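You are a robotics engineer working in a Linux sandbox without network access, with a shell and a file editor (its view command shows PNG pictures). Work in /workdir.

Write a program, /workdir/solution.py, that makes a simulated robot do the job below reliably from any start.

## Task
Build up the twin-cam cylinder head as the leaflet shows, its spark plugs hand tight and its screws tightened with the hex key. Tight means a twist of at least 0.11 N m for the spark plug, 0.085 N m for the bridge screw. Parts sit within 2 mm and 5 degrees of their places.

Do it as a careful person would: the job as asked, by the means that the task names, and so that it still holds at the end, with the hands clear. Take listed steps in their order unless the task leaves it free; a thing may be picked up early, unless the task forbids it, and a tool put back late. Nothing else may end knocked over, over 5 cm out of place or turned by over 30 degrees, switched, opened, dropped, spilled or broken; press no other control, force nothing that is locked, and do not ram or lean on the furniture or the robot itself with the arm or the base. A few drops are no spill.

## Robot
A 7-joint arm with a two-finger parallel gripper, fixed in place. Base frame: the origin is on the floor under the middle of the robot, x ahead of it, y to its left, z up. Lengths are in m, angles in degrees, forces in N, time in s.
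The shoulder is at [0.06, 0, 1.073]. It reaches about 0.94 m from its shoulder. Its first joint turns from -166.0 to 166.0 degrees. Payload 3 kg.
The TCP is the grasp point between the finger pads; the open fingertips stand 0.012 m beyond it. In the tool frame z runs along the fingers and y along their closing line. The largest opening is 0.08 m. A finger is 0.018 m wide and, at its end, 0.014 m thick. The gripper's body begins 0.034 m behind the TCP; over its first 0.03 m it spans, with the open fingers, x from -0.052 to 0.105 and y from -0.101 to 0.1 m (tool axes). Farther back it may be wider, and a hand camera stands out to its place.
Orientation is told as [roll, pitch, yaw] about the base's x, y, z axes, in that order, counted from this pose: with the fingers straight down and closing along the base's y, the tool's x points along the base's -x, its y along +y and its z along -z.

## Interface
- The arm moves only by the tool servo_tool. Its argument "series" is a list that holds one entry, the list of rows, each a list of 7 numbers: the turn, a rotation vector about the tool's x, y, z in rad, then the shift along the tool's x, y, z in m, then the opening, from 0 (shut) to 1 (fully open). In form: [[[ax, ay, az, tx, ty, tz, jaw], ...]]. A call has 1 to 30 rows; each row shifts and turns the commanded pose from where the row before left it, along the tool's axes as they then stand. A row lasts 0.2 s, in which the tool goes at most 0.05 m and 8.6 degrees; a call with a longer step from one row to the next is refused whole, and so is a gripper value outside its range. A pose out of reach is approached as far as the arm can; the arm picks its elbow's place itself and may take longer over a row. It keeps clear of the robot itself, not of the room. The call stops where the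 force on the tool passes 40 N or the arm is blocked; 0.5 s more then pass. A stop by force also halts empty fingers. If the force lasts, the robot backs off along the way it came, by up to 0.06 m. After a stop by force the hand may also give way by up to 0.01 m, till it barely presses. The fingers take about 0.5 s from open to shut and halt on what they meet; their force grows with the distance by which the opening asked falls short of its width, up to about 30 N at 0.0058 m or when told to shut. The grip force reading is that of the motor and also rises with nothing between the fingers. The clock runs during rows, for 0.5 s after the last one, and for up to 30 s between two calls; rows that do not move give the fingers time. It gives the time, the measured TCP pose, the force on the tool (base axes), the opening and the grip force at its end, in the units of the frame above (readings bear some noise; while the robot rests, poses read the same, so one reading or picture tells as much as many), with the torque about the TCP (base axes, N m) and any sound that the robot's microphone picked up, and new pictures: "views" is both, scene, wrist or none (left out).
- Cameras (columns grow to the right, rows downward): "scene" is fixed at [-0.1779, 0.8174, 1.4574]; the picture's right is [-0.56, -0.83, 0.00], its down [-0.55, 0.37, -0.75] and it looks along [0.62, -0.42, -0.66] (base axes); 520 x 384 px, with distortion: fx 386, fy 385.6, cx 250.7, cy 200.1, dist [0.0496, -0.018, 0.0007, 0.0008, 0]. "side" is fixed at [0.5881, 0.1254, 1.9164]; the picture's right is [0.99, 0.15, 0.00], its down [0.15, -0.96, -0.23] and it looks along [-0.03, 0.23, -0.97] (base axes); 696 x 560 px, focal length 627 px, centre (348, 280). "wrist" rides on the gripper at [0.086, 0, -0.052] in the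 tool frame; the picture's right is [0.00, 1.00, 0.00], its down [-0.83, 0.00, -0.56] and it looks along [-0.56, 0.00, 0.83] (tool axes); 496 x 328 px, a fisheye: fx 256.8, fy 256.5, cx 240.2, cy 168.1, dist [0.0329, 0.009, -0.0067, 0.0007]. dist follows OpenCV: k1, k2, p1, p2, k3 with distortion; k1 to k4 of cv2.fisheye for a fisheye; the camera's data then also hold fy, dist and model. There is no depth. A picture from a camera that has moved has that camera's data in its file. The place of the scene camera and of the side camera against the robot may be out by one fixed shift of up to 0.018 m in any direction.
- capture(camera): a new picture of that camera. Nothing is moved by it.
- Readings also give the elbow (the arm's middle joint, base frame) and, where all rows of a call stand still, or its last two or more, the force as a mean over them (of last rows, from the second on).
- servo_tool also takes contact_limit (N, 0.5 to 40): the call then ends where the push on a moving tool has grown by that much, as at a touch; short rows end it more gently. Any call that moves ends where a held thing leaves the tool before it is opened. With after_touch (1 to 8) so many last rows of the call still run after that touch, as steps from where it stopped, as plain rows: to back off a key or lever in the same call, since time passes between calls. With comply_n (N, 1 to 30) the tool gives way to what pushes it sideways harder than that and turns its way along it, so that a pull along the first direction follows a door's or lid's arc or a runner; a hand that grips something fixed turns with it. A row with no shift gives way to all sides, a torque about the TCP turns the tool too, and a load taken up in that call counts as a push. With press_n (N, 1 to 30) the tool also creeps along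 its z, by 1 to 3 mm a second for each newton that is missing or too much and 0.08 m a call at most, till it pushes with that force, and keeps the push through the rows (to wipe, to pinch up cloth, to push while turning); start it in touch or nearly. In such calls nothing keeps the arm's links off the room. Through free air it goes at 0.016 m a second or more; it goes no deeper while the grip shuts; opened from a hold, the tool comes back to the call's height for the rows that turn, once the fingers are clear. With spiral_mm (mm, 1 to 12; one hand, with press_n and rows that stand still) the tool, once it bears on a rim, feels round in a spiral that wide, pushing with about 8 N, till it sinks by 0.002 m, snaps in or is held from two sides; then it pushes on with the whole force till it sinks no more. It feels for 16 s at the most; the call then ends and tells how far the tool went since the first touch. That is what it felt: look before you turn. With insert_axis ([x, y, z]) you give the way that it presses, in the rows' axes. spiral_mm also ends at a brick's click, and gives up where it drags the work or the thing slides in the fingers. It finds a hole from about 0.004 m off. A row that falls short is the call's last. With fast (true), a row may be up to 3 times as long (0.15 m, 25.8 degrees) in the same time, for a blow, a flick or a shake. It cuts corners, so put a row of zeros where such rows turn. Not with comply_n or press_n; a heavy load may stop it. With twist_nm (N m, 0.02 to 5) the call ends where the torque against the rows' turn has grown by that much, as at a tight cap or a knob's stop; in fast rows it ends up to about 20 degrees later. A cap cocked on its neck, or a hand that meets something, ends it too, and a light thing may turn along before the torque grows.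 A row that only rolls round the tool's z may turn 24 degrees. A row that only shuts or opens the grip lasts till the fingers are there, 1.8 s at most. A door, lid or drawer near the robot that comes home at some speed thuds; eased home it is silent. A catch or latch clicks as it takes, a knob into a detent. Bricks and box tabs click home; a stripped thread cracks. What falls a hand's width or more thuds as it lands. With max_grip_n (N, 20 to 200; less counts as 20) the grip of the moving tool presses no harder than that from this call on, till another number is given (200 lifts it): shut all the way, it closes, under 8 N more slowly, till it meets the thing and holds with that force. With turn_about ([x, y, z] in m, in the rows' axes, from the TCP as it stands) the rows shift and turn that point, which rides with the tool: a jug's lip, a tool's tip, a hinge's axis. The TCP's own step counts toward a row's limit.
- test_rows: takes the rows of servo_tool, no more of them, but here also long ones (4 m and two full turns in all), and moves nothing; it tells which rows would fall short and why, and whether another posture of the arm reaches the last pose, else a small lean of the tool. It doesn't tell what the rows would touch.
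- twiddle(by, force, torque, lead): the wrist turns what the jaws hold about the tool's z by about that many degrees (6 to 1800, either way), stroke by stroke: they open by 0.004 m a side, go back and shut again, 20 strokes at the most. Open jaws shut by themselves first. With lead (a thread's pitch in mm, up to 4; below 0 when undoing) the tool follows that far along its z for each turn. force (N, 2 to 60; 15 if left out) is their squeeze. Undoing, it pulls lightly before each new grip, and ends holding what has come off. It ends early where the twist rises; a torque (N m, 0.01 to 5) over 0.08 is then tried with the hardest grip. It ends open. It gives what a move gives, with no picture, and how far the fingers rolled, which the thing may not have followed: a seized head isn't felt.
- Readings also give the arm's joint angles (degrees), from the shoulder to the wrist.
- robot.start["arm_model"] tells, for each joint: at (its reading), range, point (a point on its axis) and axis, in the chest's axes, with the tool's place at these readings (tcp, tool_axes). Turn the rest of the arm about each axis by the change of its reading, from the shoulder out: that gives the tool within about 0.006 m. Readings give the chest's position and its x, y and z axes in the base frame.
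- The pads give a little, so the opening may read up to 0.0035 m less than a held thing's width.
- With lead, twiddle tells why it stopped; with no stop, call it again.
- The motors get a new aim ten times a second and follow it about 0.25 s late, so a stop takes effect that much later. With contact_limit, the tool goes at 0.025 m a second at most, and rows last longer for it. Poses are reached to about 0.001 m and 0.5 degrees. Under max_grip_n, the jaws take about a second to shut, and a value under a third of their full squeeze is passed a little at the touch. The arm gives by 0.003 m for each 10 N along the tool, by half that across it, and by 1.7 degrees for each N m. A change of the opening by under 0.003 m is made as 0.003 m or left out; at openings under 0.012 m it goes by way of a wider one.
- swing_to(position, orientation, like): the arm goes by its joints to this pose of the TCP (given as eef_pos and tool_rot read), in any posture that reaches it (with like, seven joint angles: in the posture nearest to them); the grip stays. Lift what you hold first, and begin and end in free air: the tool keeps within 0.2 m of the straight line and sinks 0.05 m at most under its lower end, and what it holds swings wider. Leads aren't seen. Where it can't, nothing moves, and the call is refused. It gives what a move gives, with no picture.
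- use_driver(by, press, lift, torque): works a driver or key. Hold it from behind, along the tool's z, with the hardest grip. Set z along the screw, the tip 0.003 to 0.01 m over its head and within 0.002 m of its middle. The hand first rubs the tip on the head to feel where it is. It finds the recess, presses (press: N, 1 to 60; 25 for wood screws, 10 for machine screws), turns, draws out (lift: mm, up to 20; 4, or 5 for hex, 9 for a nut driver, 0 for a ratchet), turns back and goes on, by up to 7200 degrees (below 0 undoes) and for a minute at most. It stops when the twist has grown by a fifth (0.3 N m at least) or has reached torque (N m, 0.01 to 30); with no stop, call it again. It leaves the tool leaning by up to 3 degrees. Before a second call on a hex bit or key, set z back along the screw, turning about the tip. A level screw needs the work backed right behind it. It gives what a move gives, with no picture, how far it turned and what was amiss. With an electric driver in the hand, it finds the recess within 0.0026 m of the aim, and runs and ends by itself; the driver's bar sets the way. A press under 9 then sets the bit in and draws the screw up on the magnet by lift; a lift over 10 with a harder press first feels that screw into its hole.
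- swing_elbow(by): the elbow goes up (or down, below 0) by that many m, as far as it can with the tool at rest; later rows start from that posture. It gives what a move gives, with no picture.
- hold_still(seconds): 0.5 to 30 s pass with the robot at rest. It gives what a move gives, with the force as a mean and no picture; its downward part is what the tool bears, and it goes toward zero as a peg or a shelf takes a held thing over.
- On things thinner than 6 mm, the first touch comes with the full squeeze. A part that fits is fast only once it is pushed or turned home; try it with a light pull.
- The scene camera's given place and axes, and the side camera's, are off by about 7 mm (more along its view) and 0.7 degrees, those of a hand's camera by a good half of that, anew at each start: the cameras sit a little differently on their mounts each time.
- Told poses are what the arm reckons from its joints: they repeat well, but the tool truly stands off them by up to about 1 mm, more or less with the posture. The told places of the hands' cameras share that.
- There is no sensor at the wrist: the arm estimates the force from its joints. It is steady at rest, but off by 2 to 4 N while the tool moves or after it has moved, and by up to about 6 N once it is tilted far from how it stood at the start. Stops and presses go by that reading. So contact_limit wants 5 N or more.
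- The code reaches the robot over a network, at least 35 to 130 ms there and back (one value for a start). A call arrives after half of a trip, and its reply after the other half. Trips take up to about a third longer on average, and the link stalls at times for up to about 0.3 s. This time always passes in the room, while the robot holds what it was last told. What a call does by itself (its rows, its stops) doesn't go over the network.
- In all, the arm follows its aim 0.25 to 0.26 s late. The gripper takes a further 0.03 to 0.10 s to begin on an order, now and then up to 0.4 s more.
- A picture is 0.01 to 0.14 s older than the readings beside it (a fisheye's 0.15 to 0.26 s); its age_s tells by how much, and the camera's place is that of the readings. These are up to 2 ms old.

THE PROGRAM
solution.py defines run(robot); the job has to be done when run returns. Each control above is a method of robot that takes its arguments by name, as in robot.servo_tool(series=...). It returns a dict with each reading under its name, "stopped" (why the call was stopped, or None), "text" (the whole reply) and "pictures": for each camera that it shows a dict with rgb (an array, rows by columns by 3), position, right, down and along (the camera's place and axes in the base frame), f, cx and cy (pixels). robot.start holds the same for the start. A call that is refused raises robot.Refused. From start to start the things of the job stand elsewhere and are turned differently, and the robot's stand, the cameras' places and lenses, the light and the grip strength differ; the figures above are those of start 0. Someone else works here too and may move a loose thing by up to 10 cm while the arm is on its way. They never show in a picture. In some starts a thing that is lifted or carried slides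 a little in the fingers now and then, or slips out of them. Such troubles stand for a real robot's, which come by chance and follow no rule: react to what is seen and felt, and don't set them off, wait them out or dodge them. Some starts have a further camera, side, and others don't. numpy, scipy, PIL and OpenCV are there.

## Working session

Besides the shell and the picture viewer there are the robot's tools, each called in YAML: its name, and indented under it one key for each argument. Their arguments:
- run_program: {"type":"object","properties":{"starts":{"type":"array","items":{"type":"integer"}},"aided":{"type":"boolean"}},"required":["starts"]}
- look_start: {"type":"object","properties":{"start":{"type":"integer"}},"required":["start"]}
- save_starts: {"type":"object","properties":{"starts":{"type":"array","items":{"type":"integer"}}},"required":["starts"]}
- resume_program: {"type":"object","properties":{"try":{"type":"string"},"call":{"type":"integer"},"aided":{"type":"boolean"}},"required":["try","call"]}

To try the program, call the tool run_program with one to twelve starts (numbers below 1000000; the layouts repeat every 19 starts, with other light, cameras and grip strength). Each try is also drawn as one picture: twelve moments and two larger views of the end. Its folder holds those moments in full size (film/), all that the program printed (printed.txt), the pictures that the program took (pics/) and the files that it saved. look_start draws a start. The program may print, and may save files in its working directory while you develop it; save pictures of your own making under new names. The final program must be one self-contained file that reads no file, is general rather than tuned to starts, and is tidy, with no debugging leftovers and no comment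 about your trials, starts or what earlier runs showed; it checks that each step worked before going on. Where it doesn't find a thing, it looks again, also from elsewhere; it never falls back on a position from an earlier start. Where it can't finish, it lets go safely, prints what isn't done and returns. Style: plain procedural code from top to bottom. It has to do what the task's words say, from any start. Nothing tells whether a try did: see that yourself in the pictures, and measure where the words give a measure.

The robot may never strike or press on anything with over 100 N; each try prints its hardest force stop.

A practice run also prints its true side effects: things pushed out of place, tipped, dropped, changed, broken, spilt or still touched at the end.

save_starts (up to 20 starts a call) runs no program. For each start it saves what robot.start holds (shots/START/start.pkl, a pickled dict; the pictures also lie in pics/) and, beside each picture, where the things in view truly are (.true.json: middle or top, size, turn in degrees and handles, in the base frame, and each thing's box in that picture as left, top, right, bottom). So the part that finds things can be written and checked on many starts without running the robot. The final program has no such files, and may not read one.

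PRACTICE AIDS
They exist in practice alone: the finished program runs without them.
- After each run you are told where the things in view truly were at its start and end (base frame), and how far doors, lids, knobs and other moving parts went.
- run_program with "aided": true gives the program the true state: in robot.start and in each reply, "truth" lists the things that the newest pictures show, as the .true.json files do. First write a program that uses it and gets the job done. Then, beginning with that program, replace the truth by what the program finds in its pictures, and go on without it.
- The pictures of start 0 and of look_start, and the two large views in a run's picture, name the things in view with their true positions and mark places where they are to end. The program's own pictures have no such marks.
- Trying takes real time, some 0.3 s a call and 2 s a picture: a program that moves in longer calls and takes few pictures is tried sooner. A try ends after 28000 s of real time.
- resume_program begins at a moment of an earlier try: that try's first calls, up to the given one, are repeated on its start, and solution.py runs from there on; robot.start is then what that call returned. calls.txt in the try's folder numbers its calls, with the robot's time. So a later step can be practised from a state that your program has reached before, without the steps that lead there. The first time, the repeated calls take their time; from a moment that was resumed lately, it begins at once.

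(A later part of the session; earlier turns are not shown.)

```bash
cd /workdir; cat src/20_arm* src/65_move* 
```

```text
# ---------------------------------------------------------------- the arm

def call(name, **arguments):
    """Use one of the robot's controls and keep its readings."""
    try:
        reply = getattr(arm['robot'], name)(**arguments)
    except arm['robot'].Refused as refusal:
        raise Trouble(refusal)
    take_readings(reply)
    return reply


def take_readings(reply):
    if 'eef_pos' in reply:
        rotation = Rotation.from_euler('xyz', reply['tool_rot'], degrees=True).as_matrix()
        arm.update(pose=frame(rotation, reply['eef_pos']) @ DOWN, opening=reply['opening'],
                   force=np.array(reply['wrist_force']), joints=np.array(reply['joint angles']))


def chain(joints):
    """Tool poses, joint axes and joint points for rows of joint angles."""
    model = arm['model']
    rotation, offset = np.tile(np.eye(3), (len(joints), 1, 1)), np.tile(arm['chest'], (len(joints), 1))
    axes, points = [], []
    for j in range(7):
        axes.append(rotation @ unit(model['axis'][j]))
        points.append(rotation @ np.array(model['point'][j]) + offset)
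        step = Rotation.from_rotvec(axes[j] * np.radians(joints[:, j:j + 1] - model['at'][j])).as_matrix()
        rotation = step @ rotation
        offset = np.einsum('nij,nj->ni', step, offset - points[j]) + points[j]
    poses = np.tile(np.eye(4), (len(joints), 1, 1))
    poses[:, :3, :3] = rotation @ Rotation.from_matrix(np.array(model['tool_axes']).T).as_matrix()
    poses[:, :3, 3] = rotation @ np.array(model['tcp']) + offset
    return poses, np.stack(axes, 1), np.stack(points, 1)


def spin_of(pose):
    """The tool's turn about its own axis, counted from the radial direction, within the last joint's range."""
    upright = swing(pose[:3, 2], -Z) @ pose
    return wrap(heading(-upright[:3, 0]) - azimuth(pose[:3, 3]) - 45) + 45


def solve_joints(poses, seeds=None):
    """Joint angles, elbow up, for each tool pose, and whether the pose is reached well inside the joints' ranges."""
    poses = np.array(poses)
    low, high = np.array(arm['model']['range']).T + [[7], [-7]]
    high[3], low[3] = 168, 29
    easy = np.array([[azimuth(p[:3, 3]), 30, 0, 105, 0, 50, -spin_of(p)] for p in poses])
    joints = np.clip(easy if seeds is None else seeds, low, high)
    for n in range(45):
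        now, axes, points = chain(joints)
        miss = np.concatenate([poses[:, :3, 3] - now[:, :3, 3], 0.2 * Rotation.from_matrix(
            poses[:, :3, :3] @ now[:, :3, :3].transpose(0, 2, 1)).as_rotvec()], 1)
        slope = np.concatenate([np.cross(axes, now[:, None, :3, 3] - points), 0.2 * axes], 2).transpose(0, 2, 1)
        pull = np.radians(easy - joints) * np.array([0.1, 0, 0.3, 0, 0.05, 0, 0]) * (n < 25 and seeds is None)
        free = np.ones_like(joints)
        for _ in range(2):
            used = slope * free[:, None]
            rest = miss - np.einsum('nij,nj->ni', used, pull)
            gain = np.linalg.solve(used @ used.transpose(0, 2, 1) + 2e-4 * np.eye(6), rest[..., None])
            step = np.degrees((used.transpose(0, 2, 1) @ gain)[..., 0] + pull * free)
            free = free * ~(((joints <= low) & (step < 0)) | ((joints >= high) & (step > 0)))
        step *= np.minimum(1, 15 / (np.abs(step).max(1, keepdims=True) + 1e-9))
        joints = np.clip(joints + step, low, high)
    return joints, np.linalg.norm(miss, axis=1) < 0.0004


def rows_along(poses, step=0.04, start=None):
    """Rows that take the tool through these poses in straight lines."""
    rows, here = [], arm['pose'] if start is None else start
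    for goal in poses:
        spin = Rotation.from_matrix(here[:3, :3].T @ goal[:3, :3]).as_rotvec()
        way = goal[:3, 3] - here[:3, 3]
        n = int(max(1, np.ceil(np.linalg.norm(way) / step), np.ceil(np.degrees(np.linalg.norm(spin)) / 8)))
        for i in range(n):
            axes = here[:3, :3] @ Rotation.from_rotvec(spin * i / n).as_matrix()
            rows.append([*map(float, spin / n), *map(float, axes.T @ way / n), arm['jaw']])
        here = goal
    return rows


def still(n=1):
    return [[0.0] * 6 + [arm['jaw']] for _ in range(n)]


def send(rows, **options):
    for i in range(0, len(rows), 30):
        reply = call('servo_tool', series=[rows[i:i + 30]], **options)
        if reply['stopped']:
            break
    return reply


def move(*poses, step=0.04):
    """Go through free air in straight lines."""
    for way in (poses, poses[-1:]):
        reply = send(rows_along(way, step))
        off, askew = apart(arm['pose'], poses[-1])
        if reply['stopped'] or off > 0.03:
            break
        if off < 0.004 and askew < 2:
            return
    raise Trouble('the arm did not get there: %s' % reply['stopped'])


def settle(goal, tolerance=0.0004):
    """Come to a pose exactly. The arm ignores very short steps, so it comes in anew from a little above."""
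    for _ in range(4):
        off, askew = apart(arm['pose'], goal)
        if off < tolerance and askew < 0.3:
            return
        above = shift(0, 0, 0.004) @ goal
        wide = [above @ turn((1, 1, 1), 1.5)] if askew >= 0.3 else []
        if send(rows_along(wide + [above, goal]) + still())['stopped']:
            raise Trouble('the arm met something')


def set_jaws(opening, **options):
    arm['jaw'] = float(np.clip(opening / 0.08, 0, 1))
    return send(still(3), **options)


def lower(goal, limit=6):
    """Go slowly to a pose, and stop at a touch. Tells how far above that pose the tool ends."""
    for _ in range(2):
        way = arm['pose'][:3, 3] - goal[:3, 3]
        near = shift(way * min(1, 0.008 / np.linalg.norm(way))) @ goal
        rows = rows_along([near], 0.004) if np.linalg.norm(way) > 0.009 else []
        send(rows + rows_along([goal], 0.0015, near if rows else None), contact_limit=limit)
        short = arm['pose'][2, 3] - goal[2, 3]
        if short < 0.002:
            break
    return short


def push_down(force, rows=None, **options):
    """Press straight down with a force, through some rows or at rest."""
    return send(rows or still(8), press_n=force, insert_axis=(-arm['pose'][2, :3]).tolist(), **options)


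def rise(height, way=Z):
    move(shift(height * way) @ arm['pose'], step=0.015)


# ---------------------------------------------------------------- getting about

def hand_points():
    """Points on the hand and on what it holds, in the tool's frame."""
    load = [apply(arm['held'], surface_of(arm['load']['kind']))] if arm['load'] else []
    return np.vstack([fingers(arm['opening']), PALM] + load)


def raised(poses, joints, levels):
    """These poses, which the arm reaches with these joint angles, at higher levels; drawn in where they would be out of reach."""
    steps = np.maximum(0, levels - poses[:, 2, 3])[:, None] * Z
    wrists = chain(joints)[2][:, 5] - SHOULDER + steps
    steps[:, :2] = -1.1 * unit(wrists[:, :2]) * np.maximum(0, np.linalg.norm(wrists, axis=1) - STRETCH)[:, None]
    return np.array([shift(step) @ pose for step, pose in zip(steps, poses)])


def route(goal, height):
    """Poses that lead to a goal along the arm's own easy way, at this height over the bench or more, and clear of all that is known."""
    joints = np.linspace(solve_joints([arm['pose']], [arm['joints']])[0][0], solve_joints([goal])[0][0], 150)
    fine = chain(joints)[0]
    fine[0], fine[-1] = arm['pose'], goal
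    level = np.maximum(fine[:, 2, 3], room['bench'] + height)
    if things:
        ground, to_map = relief(0.02)
        terrain = np.maximum(ground, 0.015), to_map
        clear = np.minimum(headroom(terrain, fine, hand_points()), arm_headroom(terrain, joints) - 0.025)
        level = maximum_filter1d(np.maximum(level, fine[:, 2, 3] + 0.02 - clear), 15)
    fine = raised(fine, joints, np.minimum(np.maximum.accumulate(level), np.maximum.accumulate(level[::-1])[::-1]))
    poses = [fine[0]]
    for pose in fine:
        off, askew = apart(poses[-1], pose)
        if off > 0.03 or askew > 6.3:
            poses.append(pose)
    return poses + [fine[-1]]


def travel(goal, height=0.0):
    """Go over everything on the bench, and down to a pose. Where the arm's posture is in the way, it swings round high up."""
    try:
        move(*route(goal, height), goal)
    except Trouble:
        check_grip()
        high = raised(np.array([arm['pose'], goal]), np.array([arm['joints'], *solve_joints([goal])[0]]), room['bench'] + 0.34)
        send(rows_along(high[:1]))
        angles = Rotation.from_matrix((high[1] @ DOWN)[:3, :3]).as_euler('xyz', degrees=True)
        call('swing_to', position=high[1][:3, 3].tolist(), orientation=angles.tolist(), like=solve_joints(high[1:])[0][0].tolist())
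        move(high[1], goal)
    check_grip()


def make_room(goal):
    """Raise the elbow if the arm, the way it stands, would come too near something at a goal just below."""
    for needed in (0.02, 0.004):
        if arm_headroom(relief(0.008), solve_joints([goal], [arm['joints']])[0])[0] > needed:
            return
        call('swing_elbow', by=0.2)
    raise Trouble('there is no room for the arm')


def pictures_of(place, distance, n):
    """Pictures of a place from n sides that differ as much as can be, past what the hand holds."""
    views = np.array([viewpoint(place, distance + extra, spin, lean) @ shift(0, 0.07 if arm['load'] else 0, 0)
                      for extra in (0, 0.07) for spin in (-90, 0, 90, 180) for lean in (-20, 0, 20, 35, 50)])
    sights, maps = (views @ room['mount'])[:, :3, 2], surroundings(None)
    costs = tool_costs(views, np.full(len(views), 0.08), maps) + np.repeat([0, 3], len(views) // 2)
    costs += angle(sights, -Z) / 20 + np.array([abs(spin_of(view) - spin_of(arm['pose'])) for view in views]) / 200
    costs[headroom(maps[13], views, hand_points()) < 0.015] = np.inf
    cams, spread = [], np.full(len(views), 45.0)
    for _ in range(n):
        best = np.argmin(costs - spread / 6)
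        if np.isinf(costs[best]):
            raise Trouble('there is no room to look')
        travel(views[best], 0.1)
        cams.append(look())
        spread = np.minimum(spread, angle(sights, sights[best]))
    return cams


def take_stock(rows):
    search(survey(rows), dict(pose=room['head'] @ shift(0, -0.02, -DECK), half=(0.66, 0.32)))


def is_gone(cams, thing):
    """Whether pictures that ought to show a thing's outline do not."""
    outline, pose, seen, shown = outline_among(thing, thing['pose']), thing['pose'], 0, 0
    for cam in cams:
        marks = outline(apply(inverse(pose), cam['pose'][:3, 3]))
        if len(marks):
            seen += edge_strength(cam, marks, pose[None]).sum()
            shown += sample(cam['clear'], project(cam, apply(pose, marks[None, :, :3]))).sum()
    return shown > 30 and seen < 0.2 * shown


def look_round(place, doubted=None):
    """Look afresh at the bench round a place: forget what has gone from there, and search for all that is missing."""
    below = np.array([*place[:2], room['bench']])
    cams = pictures_of(below, 0.24 + np.clip(place[2] - room['bench'] - 0.02, 0, 0.06), 3)
    gone = [thing for thing in things if thing is doubted or (
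        not thing['fitted'] and thing is not arm['load'] and thing['kind'] != 'leaflet'
        and np.linalg.norm((thing['pose'][:3, 3] - below)[:2]) < 0.18 and is_gone(cams, thing))]
    for thing in gone:
        forget(thing)
    tall = [thing for thing in gone if middle_of(thing['kind'], thing['pose'])[2] > room['bench'] + 0.05]
    search(cams, dict(pose=shift(below), half=(0.24, 0.24)), tall)
    for thing in gone:
        if thing['kind'] in missing():
            x, y, _ = apply(inverse(room['head']), middle_of(thing['kind'], thing['pose']))
            cams = survey([(np.clip(y + aside, -0.25, 0.15), 0.28, x + aside * np.array([-1, 1])) for aside in (-0.09, 0.09)])
            search(cams, dict(pose=room['head'] @ shift(x, y, -DECK), half=(0.3, 0.3)))


def find_again(thing):
    """A thing may not be where it was thought to be: look for it near there."""
    look_round(middle_of(thing['kind'], thing['pose']), thing)


def loose(kind):
    """The things of a kind that are not fitted. If none is known, the whole bench is searched."""
    for rows in (FIRST_ROWS, SECOND_ROWS, None):
        found = [thing for thing in of_kind(kind) if not thing['fitted']]
        if found:
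            return found
        if rows is None:
            raise Lost('no %s is to be found' % kind)
        take_stock(rows)
```

```bash
cd /workdir; cat src/70_handle*
```

```text
# ---------------------------------------------------------------- taking and putting

# Things that hold the key or a camshaft: where that then stands in their frames, and how deep it has gone in.
HOSTS = {'stand': ([(0, 0, 0.112)], 0.030), 'block': ([(-0.095, 0, 0.111), (-0.035, 0, 0.111)], 0.011),
         'rack': ([(0, -0.04, 0.036), (0, 0.04, 0.036)], 0.011)}


def hosts(kind):
    return of_kind('rack') if kind in CAMS else of_kind('block') + of_kind('stand') if kind == 'key' else []


def has_slipped():
    return arm['load'] is not None and arm['opening'] < arm['width'] - 0.003


def check_grip():
    if has_slipped():
        raise Trouble('the %s has slipped out of the fingers' % arm['load']['kind'])


def way_out(tool, way=Z):
    """The way along which open fingers come and go; a rolled hand keeps square to their closing line."""
    roll = tool[2, 1]
    return way if abs(roll) < 0.08 else (Z - roll * tool[:3, 1]) / (1 - roll ** 2)


def stand_off(tools, way):
    """The poses from which open fingers come in along a way to these poses of the tool."""
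    terrain, points = relief(0.004), np.vstack([fingers(0.08), PALM])
    lifts = np.full(len(tools), 0.045)
    for _ in range(20):
        poses = np.array([shift(lift * way_out(tool, way)) @ tool for lift, tool in zip(lifts, tools)])
        lifts += 0.005 * (headroom(terrain, poses, points) < 0.008)
    return poses


def approach(thing, tool, opening, way=Z):
    """Look at a thing from above, and bring the fingers down to it. Gives False if it is not just where it was thought to be."""
    kind, before, above = thing['kind'], thing['pose'], stand_off([tool], way)[0] @ inverse(tool)
    arm['aim'], way = tool, way_out(tool, way)
    travel(above @ tool)
    cam = look()
    if refit([cam], thing, reaches=(10, 6, 4, 2)) < 0.45:
        arm['failed'].append(tool)
        thing['pose'] = before
        find_again(thing)
        return False
    off, askew = apart(before, thing['pose'])
    if off > 0.002 or askew > 4:
        return False
    tool = thing['pose'] @ inverse(before) @ tool
    make_room(tool)
    set_jaws(opening)
    move(shift(-0.006 * way) @ above @ tool)
    if lower(tool) > 0.003:
        arm['blocked'].append(tool)
        move(above @ tool, step=0.015)
        look_round(tool[:3, 3])
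        raise Trouble('the fingers met something on the way to the %s' % kind)
    return True


def grasp(thing, number):
    """Shut the fingers on a thing. They centre it and set it square, but do not shift it along the pads."""
    grip = GRIPS[thing['kind']][number]
    nominal = inverse(grip['pose'])
    seen = min(inverse(arm['pose']) @ likenesses(thing['kind'], thing['pose']), key=lambda pose: np.abs(pose - nominal).sum())
    error = seen @ grip['pose']
    set_jaws(0)
    if arm['opening'] < 0.003 or not (grip['use'] > FIT or abs(arm['opening'] + 0.0008 - grip['width']) < 0.002):
        set_jaws(grip['opening'])
        rise(0.04, way_out(arm['pose']))
        find_again(thing)
        raise Trouble('the fingers did not get hold of the %s' % thing['kind'])
    held = shift(error[0, 3], 0, error[2, 3]) @ turn(Y, np.degrees(error[0, 2])) @ nominal
    arm.update(load=thing, grip=grip, number=number, held=held, width=arm['opening'])


def seeming_shift(cam, kind, a, b):
    """How far apart, in m across the line of sight, two poses of a thing are."""
    sights = [apply(pose, corners_of(kind)) - cam['pose'][:3, 3] for pose in (a, b)]
    return (np.radians(angle(*sights)) * np.linalg.norm(sights[0], axis=1)).mean()


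def gauge(cam):
    """See how the load sits in the fingers, in which it may have slid or turned. Tells how far it has moved there."""
    cam, thing = mount_camera(dict(cam)), arm['load']
    pose = cam['tool'] @ arm['held']
    outline = outline_among(thing, pose)
    marks = outline(apply(inverse(pose), cam['pose'][:3, 3]))
    slides = np.mgrid[-3:10.1:0.8, -9:9.1:1.5, -10:10.1:1].reshape(3, -1).T
    poses = np.array([shift(0, 0, -down / 1000) @ cam['tool'] @ shift(along / 1000, 0, 0) @ turn(Y, tilt) @ arm['held']
                      for down, along, tilt in slides])
    strength = edge_strength(cam, marks, poses)
    crosswise, far = abs(marks[:, 3:6] @ arm['held'][1, :3]) > 0.7, apply(arm['held'], marks[:, :3])[:, 2] > 0.06
    scores = sum(strength[:, group].mean(1) for group in (crosswise & far, crosswise & ~far, ~crosswise) if group.any())
    best = poses[np.argmax(scores / (scores.max() + 1e-6) - np.abs(slides) @ [0.006, 0.01, 0.008])]
    seen, share = fit_pose([cam], outline, best, (0.001, 0.0003, 0.001, 0.5, 1, 0.5), (4, 2.5, 2), cam['tool'])
    moved = seeming_shift(cam, thing['kind'], pose, seen)
    if share > 0.4 and (moved > 0.003 or thing['kind'] == 'key'):
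        arm['held'] = inverse(cam['tool']) @ seen
        return moved
    return 0.0


def gauge_key(tool):
    """See how the key sits in the fingers, near a pose of the tool, at a place where the bare bench lies behind its tip."""
    poses = np.array([shift(offset) @ tool for offset in sorted(grid(0.24, 0.24, 0.02).reshape(-1, 3), key=np.linalg.norm)])
    tip, terrain = apply(arm['held'], TIP), relief(0.02)
    sight = tip - room['mount'][:3, 3]
    behind = tip + np.linspace(0, (room['bench'] - apply(tool, tip)[2]) / (tool[2, :3] @ sight), 30)[:, None] * sight
    good = (headroom(terrain, poses, behind) > -0.001) & (headroom(terrain, poses, hand_points()) > 0.005)
    good &= inward(poses[:, :3, 3] + tool[:3, :3] @ behind[-1]) > 0
    good[good] = solve_joints(poses[good])[1]
    travel(poses[good.argmax()])
    gauge(look())


def let_go():
    """Open the fingers a little, and draw them off."""
    thing = arm['load']
    thing['pose'] = upright(thing['kind'], arm['pose'] @ arm['held'])
    arm['load'] = None
    set_jaws(max(arm['grip']['opening'], arm['opening'] + 2 * PLAY))
    rise(0.04, way_out(arm['pose']))


def aimed(tool):
    """A tool pose that was planned for the grip as it should be, set right for the grip as it is."""
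    return tool @ inverse(arm['grip']['pose']) @ inverse(arm['held'])


def set_down(tool):
    """Put the load down on the bench, and see how it has come to lie."""
    thing, arm['aim'] = arm['load'], tool
    travel(shift(0, 0, 0.03) @ tool)
    make_room(tool)
    lower(shift(0, 0, 0.0005) @ tool)
    let_go()
    find_again(thing)


def insert(tool, depth, host=None):
    """Lower the load into a hole or a bearing, which guides it over the last stretch of this depth, and let go of it there."""
    kind, arm['aim'] = arm['load']['kind'], tool
    hover = shift(0, 0, depth + (0.045 if kind in CAMS else 0.028))
    if kind == 'key':
        gauge_key(hover @ tool)
    travel(hover @ aimed(tool))
    cam = look()
    if host:
        before = host['pose']
        if refit([cam], host) < 0.4:
            find_again(host)
            raise Trouble('the %s is not where it was' % host['kind'])
        tool = host['pose'] @ inverse(before) @ tool
    if kind in RODS + ('bridge',) and gauge(cam):
        raise Trouble('the %s has slid in the fingers' % kind)
    goal = aimed(tool)
    make_room(goal)
    settle(shift(0, 0, depth + 0.006) @ goal)
    if lower(goal) > 0.002:
        push_down(10, **{} if kind in CAMS else dict(spiral_mm=4))
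    check_grip()
    if arm['pose'][2, 3] > goal[2, 3] + depth - 0.003:
        rise(depth + 0.02)
        raise Trouble('the %s does not go into its place' % kind)
    let_go()


def stow(tool):
    """Put the key into its stand or the block, or a camshaft into the rack, whichever the tool's pose is meant for."""
    thing = arm['load']
    kind, place = thing['kind'], (tool @ inverse(arm['grip']['pose']))[:2, 3]
    host = min(hosts(kind), key=lambda host: np.linalg.norm(host['pose'][:2, 3] - place) / size_of(host['kind']))
    insert(tool, HOSTS[host['kind']][1], host)
    if locate(pictures_of(middle_of(kind, thing['pose']), 0.22, 3), thing) < 0.45:
        find_again(thing)
        raise Trouble('the %s has not stayed in the %s' % (kind, host['kind']))


# ---------------------------------------------------------------- choosing grips and stopovers

SPOTS = grid(0.65, 0.35, 0.005) - DECK * Z      # places on the bench, in the head's frame


def inward(points):
    """How far points lie inside the part of the bench over which things were found spread."""
    spots = apply(inverse(room['head']), points)[..., :2]
    return np.minimum(spots - room['spread'].min(0), room['spread'].max(0) - spots).min(-1)


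def gaps(thing, height):
    """For each spot, how far it is to any other thing that is higher than this."""
    level, to_map = relief(0, thing)
    cells = tuple((apply(to_map @ room['head'], SPOTS)[..., :2] * 1000).astype(int).transpose(2, 0, 1))
    return cv2.distanceTransform(np.uint8(level <= height), cv2.DIST_L2, 3)[cells] / 1000


def worth(thing):
    """How well each spot suits a thing that is to be taken from there: clear of others, and in easy reach."""
    places, half = apply(room['head'], SPOTS), size_of(thing['kind']) / 2
    return (np.minimum(gaps(thing, 0.001) / (half + 0.05), 1) + np.minimum(gaps(thing, 0.06) / (half + 0.15), 1)
            + np.minimum(inward(places) / (half + 0.04), 1) - ((radius(places) - 0.6) / 0.3) ** 2)


def safe_rests(thing):
    """The ways in which a thing may be left on the bench. A camshaft would roll away."""
    kind, fallen = thing['kind'], thing['pose'][2, 2] < 0.5
    rests = STOCK[kind][1]
    if kind in CAMS or kind == 'key':
        return rests[1:] if kind == 'key' and fallen else []
    if kind == 'bridge' and fallen:
        return [*SIDES[:3], ON_END]
    return rests if kind in TAPPETS else rests[:1]


def stopovers(thing):
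    """Poses in which a thing can be left on the way, to be taken anew."""
    kind, rests, poses = thing['kind'], safe_rests(thing), []
    if hosts(kind):
        turns = ([turn(Z, yaw) @ turn(X, roll) for yaw in (0, 180) for roll in range(0, 360, 18)] if kind in CAMS
                 else [turn(Z, yaw) for yaw in range(0, 180, 15)])
        held = np.array([host['pose'] @ shift(spot) @ way for host in hosts(kind) for spot in HOSTS[host['kind']][0] for way in turns])
        poses += list(held[headroom(relief(0, thing), held, surface_of(kind)) > (-0.004 if kind in CAMS else -0.04)])
    if rests:
        value, terrain, points = worth(thing), relief(0.012, thing), apply(rests[0], surface_of(kind)) * [1, 1, 0]
        for _ in range(2 if kind in TAPPETS else 4):
            spot = SPOTS[np.unravel_index(value.argmax(), value.shape)]
            value[np.linalg.norm(SPOTS - spot, axis=2) < 0.12] = -np.inf
            for yaw in range(0, 360, 90 if kind in TAPPETS else 30):
                place = room['head'] @ shift(spot) @ turn(Z, yaw)
                if inward(apply(place, points)).min() > 0 and headroom(terrain, place[None], points)[0] > -0.001:
                    poses += [place @ rest for rest in rests]
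    return poses


def by_stopovers(thing, to_go):
    """For each grip, the cost of reaching the goal by way of stopovers, and the tool's pose at the first of them."""
    kind, maps, tables = thing['kind'], surroundings(thing), []
    for pose in stopovers(thing):
        costs, tools = grip_costs(kind, pose, (FIT, CARRY), maps)
        tables.append((costs, costs, tools))
        for tilt in (-22, 22) if kind in TAPPETS else ():       # let go of aslant, a tappet settles by itself
            aslant = shift(0, 0, 0.0047) @ pose @ shift(0, 0, 0.012) @ turn(Y, tilt) @ shift(0, 0, -0.012)
            tables.append((costs + 4, *grip_costs(kind, aslant, (CARRY,), maps)))
    if not tables:
        raise Trouble('there is no room to put the %s down' % kind)
    takes, puts, tools = (np.array(part) for part in zip(*tables))
    onward = to_go
    for _ in range(5):
        total = puts + 5 + (takes + onward).min(1, keepdims=True)
        onward = np.minimum(to_go, total.min(0))
    return total.min(0), tools[total.argmin(0), np.arange(len(to_go))]


def stop_over(tool):
    kind = arm['load']['kind']
    if kind in CAMS or kind == 'key' and (tool @ inverse(arm['grip']['pose']))[2, 2] > 0.5:
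        stow(tool)
    else:
        set_down(tool)


def put_aside(to_go=None):
    """Leave the load at a stopover, which suits what is to follow if that is known."""
    thing = arm['load']
    costs, tools = by_stopovers(thing, np.zeros(len(GRIPS[thing['kind']])) if to_go is None else to_go)
    if np.isinf(costs[arm['number']]):
        raise Trouble('there is no room to put the %s down' % thing['kind'])
    stop_over(tools[arm['number']])


def outward(thing):
    """The slope on which the hand leans away from the nearest side of the head."""
    x, y, _ = apply(inverse(room['head']), middle_of(thing['kind'], thing['pose']))
    return (0.8 * np.sign(x), 0) if abs(x) - 0.02 > abs(y) else (0, 0.8 * np.sign(y))


def best_pick(candidates, to_go):
    """The cheapest way to take one of these things, given what each grip costs from there on."""
    best = dict(cost=np.inf)
    for aslant in (False, True):
        for thing in candidates:
            slope = outward(thing) if aslant else (0, 0)
            way = room['head'][:3, :3] @ (*slope, 1)
            costs, tools = grip_costs(thing['kind'], thing['pose'], (FIT, CARRY), surroundings(thing, slope), np.isfinite(to_go))
            some = np.flatnonzero(np.isfinite(costs))
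            if aslant and len(some):
                costs[some[~solve_joints(stand_off(tools[some], way))[1]]] = np.inf
            n = np.argmin(costs + to_go)
            if costs[n] + to_go[n] < best['cost']:
                best = dict(cost=costs[n] + to_go[n], thing=thing, number=n, tool=tools[n], way=way)
        if np.isfinite(best['cost']):
            break
    return best


def pick_up(plan):
    thing = plan['thing']
    if not approach(thing, plan['tool'], GRIPS[thing['kind']][plan['number']]['opening'], plan['way']):
        return False
    grasp(thing, plan['number'])
    rise(0.045 if thing['kind'] == 'key' else 0.025, plan['way'])
    check_grip()
    return True


def on_head(thing):
    x, y, z = apply(inverse(room['head']), middle_of(thing['kind'], thing['pose']))
    return abs(x) < 0.13 and abs(y) < 0.1 and z > -0.01


def fetch(kind, goal, uses=(FIT,), wanted=True):
    """Get a loose thing into a grip that suits a goal, by way of better places if need be. Gives the tool's pose at the goal."""
    for _ in range(20):
        if arm['load'] and arm['load']['kind'] != kind:
            put_aside()
        strays = [thing for thing in loose(kind) if on_head(thing)][:1]
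        to_go, ends = grip_costs(kind, goal, uses, surroundings(strays[0] if strays else None), wanted)
        if np.isinf(to_go.min()):
            raise Trouble('the hand does not get to the place of the %s' % kind)
        if arm['load']:
            if np.isfinite(to_go[arm['number']]):
                return ends[arm['number']]
            put_aside(to_go)
            continue
        candidates = strays or loose(kind)
        plan = best_pick([thing for thing in candidates if kind in CAMS or not strays and (kind not in RODS or lies_flat(thing))], to_go)
        if plan['cost'] >= to_go.min() + 7:
            via, stops = by_stopovers(candidates[0], to_go)
            detour = best_pick(candidates, via)
            if detour['cost'] < plan['cost']:
                if pick_up(detour):
                    stop_over(stops[detour['number']])
                continue
            if np.isinf(plan['cost']):
                dislodge(candidates, np.minimum(via, to_go) - to_go.min())
                continue
        if pick_up(plan):
            return ends[plan['number']]
    raise Trouble('no %s could be taken' % kind)
```

```bash
cd /workdir; cat src/60_plan*
```

```text
# ---------------------------------------------------------------- room for the hand

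MAP = np.array([0.8, 0.5])      # half the size of the height map, in the head's frame; a cell is 1 mm wide
PLAY = 0.0035                   # how far an open finger stands off the thing that it takes or leaves


def map_frame(slope):
    """Base frame to map. With a slope, the map is sheared: it shows the room for a hand that comes in aslant."""
    shear = np.eye(4)
    shear[:2, 2] = np.negative(slope)
    return shear @ shift(*MAP, DECK) @ inverse(room['head'])


def heights(thing, slope):
    """The cells of the height map that a thing covers, and its heights there over the bench."""
    key = thing['pose'].tobytes(), slope
    if key not in thing.setdefault('mapped', {}):
        pose = map_frame(slope) @ thing['pose']
        corners = apply(pose, corners_of(thing['kind']))[:, :2]
        low, high = (np.clip(ends * 1000, 0, 2000 * MAP).astype(int) for ends in (corners.min(0), corners.max(0) + 0.002))
        cells = np.mgrid[low[0]:high[0], low[1]:high[1], 1000:1001].transpose(1, 2, 3, 0)[:, :, 0] / 1000
        top = 1 - cast(SHAPES[thing['kind']], apply(inverse(pose), cells), -inverse(pose)[:3, 2])[0]
        thing['mapped'][key] = np.s_[low[0]:high[0], low[1]:high[1]], top
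    return thing['mapped'][key]


def relief(margin, without=None, slope=(0, 0), kinds=tuple(SHAPES)):
    """The height map of all things of these kinds but one, each grown sideways by a margin."""
    level = np.zeros((2000 * MAP).astype(int), np.float32)
    for thing in things:
        if thing is not without and thing is not arm['load'] and thing['kind'] in kinds:
            cells, top = heights(thing, slope)
            level[cells] = np.maximum(level[cells], top)
    return cv2.dilate(level, cv2.getStructuringElement(cv2.MORPH_ELLIPSE, (int(2000 * margin) + 1,) * 2)), map_frame(slope)


def headroom(terrain, poses, points):
    """For each pose, the least height of its points over a height map."""
    level, poses = terrain[0], np.float32(terrain[1] @ poses)
    at = poses[:, :3, :3] @ np.float32(points).swapaxes(-1, -2) + poses[:, :3, 3:]
    rows, columns = (np.clip(at[:, i] * 1000 + 0.5, 0, level.shape[i] - 1).astype(np.int32) for i in (0, 1))
    return (at[:, 2] - level[rows, columns]).min(1)


def skin(low, high, step):
    """Points on the faces of a box that is given in mm."""
    axes = [np.linspace(a, b, int(np.ceil((b - a) / step)) + 1) for a, b in zip(low, high)]
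    points = np.stack(np.meshgrid(*axes), -1).reshape(-1, 3)
    return points[((points == low) | (points == high)).any(1)] / 1000


FINGER = np.vstack([skin((-9, 0, -6), (9, 14.5, 12), 3.7), skin((-9, 6, -15), (9, 21, -9), 6), skin((-9, 4, -34), (9, 26, -20), 7)])
BODY = np.array([((-20, -101, -68), (20, 101, -34)), ((-35, -101, -100), (35, 101, -75)), ((-52, -22, -82), (-25, 22, -45)),
                 ((30, -19, -100), (108, 19, -66)), ((56, -19, -60), (103, 19, -58)), ((74, -19, -52), (96, 19, -49)),
                 ((-42, -101, -165), (42, 45, -103)), ((-20, 45, -130), (20, 101, -103)), ((-45, -45, -260), (45, 45, -170))])
PALM = np.vstack([skin(*ends, step) for ends, step in zip(BODY, (10, 14, 10, 13, 10, 10, 19, 19, 23))])
BALL = np.array([(x, y, -np.sqrt(0.058 ** 2 - x * x - y * y)) for x, y, _ in grid(0.056, 0.056, 0.016).reshape(-1, 3) if np.hypot(x, y) < 0.058])


def fingers(opening):
    return np.vstack([(FINGER + opening / 2 * Y) * [1, side, 1] for side in (-1, 1)])


def arm_headroom(terrain, joints):
    """The same for the arm's wrist and forearm, whose shell bulges to one side."""
    _, axes, points = chain(joints)
    balls = [points[:, 5] + back * (points[:, 3] - points[:, 5]) + aside * axes[:, 5] for back, aside in
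             ((0, -0.005), (0, 0.04), (0, 0.075), (0.15, 0.07), (0.3, 0.07), (0.2, 0), (0.4, 0), (0.7, 0), (1, 0))]
    return headroom(terrain, np.tile(np.eye(4), (len(joints), 1, 1)), np.concatenate([b[:, None] + BALL for b in balls], 1))


def strain(joints):
    """Grows from zero as a posture comes near the ends of the joints' ranges."""
    low, high = np.array(arm['model']['range']).T
    low[3] = 18
    return (np.clip(1 - np.minimum(joints - low, high - joints) / 25, 0, 1) ** 2).sum(1)


def surroundings(thing, slope=(0, 0)):
    """Height maps without a thing, grown by several margins in mm."""
    return {margin: relief(margin / 1000, thing, slope) for margin in (1, 4, 8, 13)}


def times_among(tools, tried):
    """For each of these tool poses, how many of the tried ones are much the same."""
    return sum((np.linalg.norm(tools[:, :3, 3] - tool[:3, 3], axis=1) < 0.02) & (np.abs(tools - tool).max((1, 2)) < 0.3) for tool in tried)


def tool_costs(tools, openings, maps):
    """How awkward each of these tool poses is; infinity where the hand has no room or the arm does not reach."""
    cost = (angle(tools[:, :3, 2], -Z) / 35) ** 2 + 4 * np.abs(tools[:, 2, 1])
    good = (tools[:, 2, 2] < -0.45) & (np.abs(tools[:, 2, 1]) < 0.72)
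    for opening in np.unique(openings[good]):
        some = np.flatnonzero(good & (openings == opening))
        good[some] = headroom(maps[1], tools[some], fingers(opening)) > 0.0004
        some = some[good[some]]
        cost[some] += sum(weight * (headroom(maps[margin], tools[some], fingers(opening)) < 0) for margin, weight in ((4, 1.5), (8, 0.5)))
    good[good] = headroom(maps[4], tools[good], PALM) > 0.002
    if good.any():
        joints, reached = solve_joints(tools[good])
        spare = arm_headroom(maps[8], joints)
        cost[good] += (4 * strain(joints) + np.clip(2 - headroom(maps[13], tools[good], PALM) / 0.004, 0, 2)
                       + np.clip(2 - spare / 0.025, 0, 2))
        good[good] = reached & (spare > 0.01)
    return np.where(good & (times_among(tools, arm['blocked']) < 2), cost + 6 * times_among(tools, arm['failed']), np.inf)


# ---------------------------------------------------------------- ways to hold things
# A grip is the tool's pose in the thing's frame, the thing's width there, a cost, and what it is good for:
# to fit the thing into its place, to carry it, to drag it between the fingers, or to press on it with shut fingers.

FIT, CARRY, DRAG, PRESS = range(4)


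def grip(middle, closing, pointing, width, cost, use, within=np.eye(4)):
    """The pads' middle lies at a point given in mm. The hand may take it either way round."""
    pose = frame(np.array([np.cross(closing, pointing), closing, pointing]).T, np.array(middle) / 1000) @ shift(0, 0, -0.003)
    return [dict(pose=within @ pose @ turn(Z, half), width=width / 1000, cost=cost, use=use,
                 opening=0.0 if use == PRESS else min(width / 1000 + 2 * PLAY, 0.08)) for half in (0, 180)]


def slanted(degrees, toward=X):
    """Down the z axis, leaning toward another axis."""
    return np.sin(np.radians(degrees)) * toward - np.cos(np.radians(degrees)) * Z


def corner(degrees):
    """How far a pad reaches beyond its middle, in mm, when the hand leans by this much."""
    return 9 * (abs(np.sin(np.radians(degrees))) + abs(np.cos(np.radians(degrees))))


SLANTS = 0, -15, 15, -30, 30, -43, 43


def stem_grips(at, width, depths, fits):
    """Grips across a plug or a screw; the pads reach past its axis by one of the depths."""
    return [g for n, depth in enumerate(depths) for slant in (35, 45, 55, 70, 90, 110, 125, 135)
            for g in grip((depth - corner(slant), 0, at), Y, slanted(slant), width,
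                          1.5 * n + (abs(slant - 45) / 20 if fits and slant < 60 else 0), FIT if fits and slant < 60 and n < 2 else CARRY)]


def skew_grips(kind, at, length, width, skews, tips):
    """Grips at an angle to a lying plug or screw, which turns between the pads; the fingertips end at one of these heights."""
    grips = []
    for skew in skews:
        a = np.radians(abs(skew))
        span = min(length * np.sin(a) + width * np.cos(a), (24 * np.sin(a) + width) / np.cos(a))
        within = inverse(STOCK[kind][1][0]) @ shift(at / 1000, 0, 0) @ turn(Z, skew)
        grips += [g for n, tip in enumerate(tips) for slant in SLANTS
                  for g in grip((0, 0, tip + corner(slant)), Y, slanted(slant), round(span), 3 + n + np.sin(2 * a), CARRY, within)]
    return grips


def press_grips(points, within=np.eye(4)):
    """The shut fingertips on top of a thing, at one of these points in mm."""
    return [g for point in points for yaw in range(0, 180, 15) for slant in SLANTS
            for g in grip((0, 0, corner(slant)), Y, slanted(slant), 0, 3, PRESS,
                          within @ shift(np.array(point) / 1000) @ turn(Z, yaw) @ shift(offset(slant) / 1000, 0, 0))]


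def offset(slant):
    """Where the pads' middle lies, in mm, from the lowest edge of fingertips that lean by this much."""
    return 9 * np.sign(slant) * (np.cos(np.radians(slant)) - abs(np.sin(np.radians(slant))))


def tappet_grips(width):
    return ([g for slant in (0, 10, 20, 30, 40) for g in grip((0, 0, 11.7 + corner(slant)), Y, slanted(slant), width, 0, FIT)]
            + [g for x, z, slant in ((0, 14, 15), (0, 14, 30), (0, 14, 45), (-7, 18, 47), (0, 9, 155), (0, 9, 180))
               for g in grip((x, 0, z), Y, slanted(slant), width, 1 - x / 3, CARRY)]
            + [g for slant in range(45, 136, 15) for g in grip((-3, 0, 12 + (90 - slant) / 15), Y, slanted(slant), width, 2, CARRY)]
            + [g for slant in (0, 15) for roll in (-12, 12)
               for g in grip((0, 0, 0), Y, slanted(slant), width + 3, 3, CARRY, shift(0, 0, 0.02) @ turn(X, roll))]
            + [g for slant in (0, 15, 30, 45) for g in grip((offset(slant), 0, 24 + corner(slant)), Y, slanted(slant), 0, 3, PRESS)])


def cam_grips(balance):
    """Grips on a camshaft. The farther from its point of balance it is held, the sooner it tips in the fingers."""
    stations = [(-42, z, 0, 17.6, z / 2 + 1, FIT) for z in (-2, 0, 1.5)] + [(-6, -3.5, 0, 17.6, 0, FIT)]
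    stations += [(1 if slant > 20 else -4, 0, slant, 17.6, 1 + abs(slant) / 15, FIT) for slant in (0, -15, 15, -30, 30)]
    stations += [(42, 0, 0, 17.6, 5, DRAG), (-88, 0, 0, 22, 5, DRAG), (-86, 0, -20, 22, 5, DRAG)]
    stations += [(90, 0, slant, 22, 5, DRAG) for slant in (20, 0, -20, -40)]
    across = [g for x, z, slant, width, cost, use in stations for roll in (*range(0, 360, 6), -9, -15)
              for g in grip((x, 0, z), Y, slanted(slant), width, cost + 7 * (abs(x - balance) > 30 and use == FIT), use, turn(X, roll))]
    return across + [g for roll in range(-180, 180, 10)
                     for g in grip((0, 0, 18.3), X, -Z, 61.4, 4, CARRY if abs(roll) < 45 else DRAG, turn(X, roll))]


def bridge_grips(side, use):
    return ([g for at in (0, -14, 14, -26, 26, -45, 45, -62, 62) for slant in SLANTS
             for g in grip((0, at, 3.5 + corner(slant)), X, slanted(slant, Y), 18, abs(at) / 12 + abs(slant) / 30,
                           use if abs(at) < 30 else DRAG, side)]
            + press_grips([(0, at, 18) for at in (0, -45, 45)], side))


def key_grips():
    """Grips across the handle, on its ends, by which a key that has fallen is set upright, and for moving it as it lies."""
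    flat, steep = inverse(STOCK['key'][1][1]), SLANTS + (-53, 53)
    return ([g for slant in steep for g in grip((0, 0, -3 if slant else 0), Y, slanted(slant), 16.5, 0, CARRY if slant else FIT)]
            + [g for slant in steep for g in grip((0, 0, 0), X, slanted(slant, Y), 73.5, 1, CARRY)]
            + [g for slant in (-55, -45, 45, 55) for g in grip((0, -5.7 * np.sign(slant), 0), X, slanted(slant, Y), 73.5, 3, CARRY)]
            + [g for x in (-22, 22) for slant in SLANTS for g in grip((x, 0, 1.5 + corner(slant)), Y, slanted(slant), 19.4, 3, CARRY, flat)]
            + [g for slant in (0, -15, 15) for g in grip((0, 23, 1.5 + corner(slant)), X, slanted(slant, Y), 14, 3, CARRY, flat)]
            + [g for y in (45, 70, 90) for slant in SLANTS for g in grip((0, y, 1 + corner(slant)), X, slanted(slant, Y), 6, 4, DRAG, flat)]
            + press_grips([(x, 0, 16.4) for x in (0, -22, 22)], flat))


GRIPS = {
    'plug': stem_grips(50, 12, (8.5, 6, 4), True) + stem_grips(27, 21, (8,), False) + stem_grips(59, 12, (6,), False)
            + skew_grips('plug', 7, 76, 19, (-45, -30, -15, 15, 30, 45), (1.5, 6)) + skew_grips('plug', 0, 76, 3, (90,), (1.5, 6))
            + press_grips([(-11, 0, 20), (12, 0, 16), (25, 0, 16)], inverse(STOCK['plug'][1][0])),
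    'screw': stem_grips(27.7, 10, (3.9, 2.5), True) + stem_grips(12, 6, (2.7,), False)
             + skew_grips('screw', 0, 31, 10, (-75, -60, -45, -30, -15, 15, 30, 45, 60, 75, 90), (0.8, 2.5))
             + press_grips([(12, 0, 10)], inverse(STOCK['screw'][1][0])),
    'large tappet': tappet_grips(30),
    'small tappet': tappet_grips(26),
    'inlet cam': cam_grips(-44),
    'exhaust cam': cam_grips(-22),
    'bridge': [g for n, side in enumerate(SIDES) for g in bridge_grips(side, CARRY if n else FIT)],
    'key': key_grips(),
}


def sound_grips(kind, grips):
    """Those grips in which the thing keeps clear of the hand's body, and the camera sees the tip of an upright key."""
    points, sound = surface_of(kind), []
    for grip in grips:
        near = 1000 * apply(inverse(grip['pose']), points)
        near = near[near[:, 2] < -30, None]
        if not ((near > BODY[:, 0] - 2) & (near < BODY[:, 1] + 2)).all(2).any():
            eye = apply(grip['pose'], (0.086, 0, -0.052))
            if kind != 'key' or grip['pose'][2, 2] > -0.5 or np.isinf(cast(SHAPES[kind][:1], eye, unit([0.8 * TIP - eye]))[0]):
                sound.append(grip)
    return sound


GRIPS = {kind: sound_grips(kind, grips) for kind, grips in GRIPS.items()}


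def likenesses(kind, pose):
    """All poses in which a thing looks and fits just as in this one."""
    return np.array([pose @ turn(Z, a) for a in range(0, 360, 10 if kind in ROUND else 360 if kind in CAMS else 180)])


def grip_costs(kind, pose, uses, maps, wanted=True):
    """For each grip on a thing in this pose, its cost and the tool's pose. Only wanted grips with these uses count."""
    poses, openings, costs, use = (np.array([g[key] for g in GRIPS[kind]]) for key in ('pose', 'opening', 'cost', 'use'))
    tools = likenesses(kind, pose)[:, None] @ poses
    tried = np.zeros(tools.shape[:2], bool) | (np.isin(use, uses) & wanted)
    table = np.full(tried.shape, np.inf)
    table[tried] = tool_costs(tools[tried], np.broadcast_to(openings, tried.shape)[tried], maps)
    return table.min(0) + costs, tools[table.argmin(0), np.arange(len(costs))]
```

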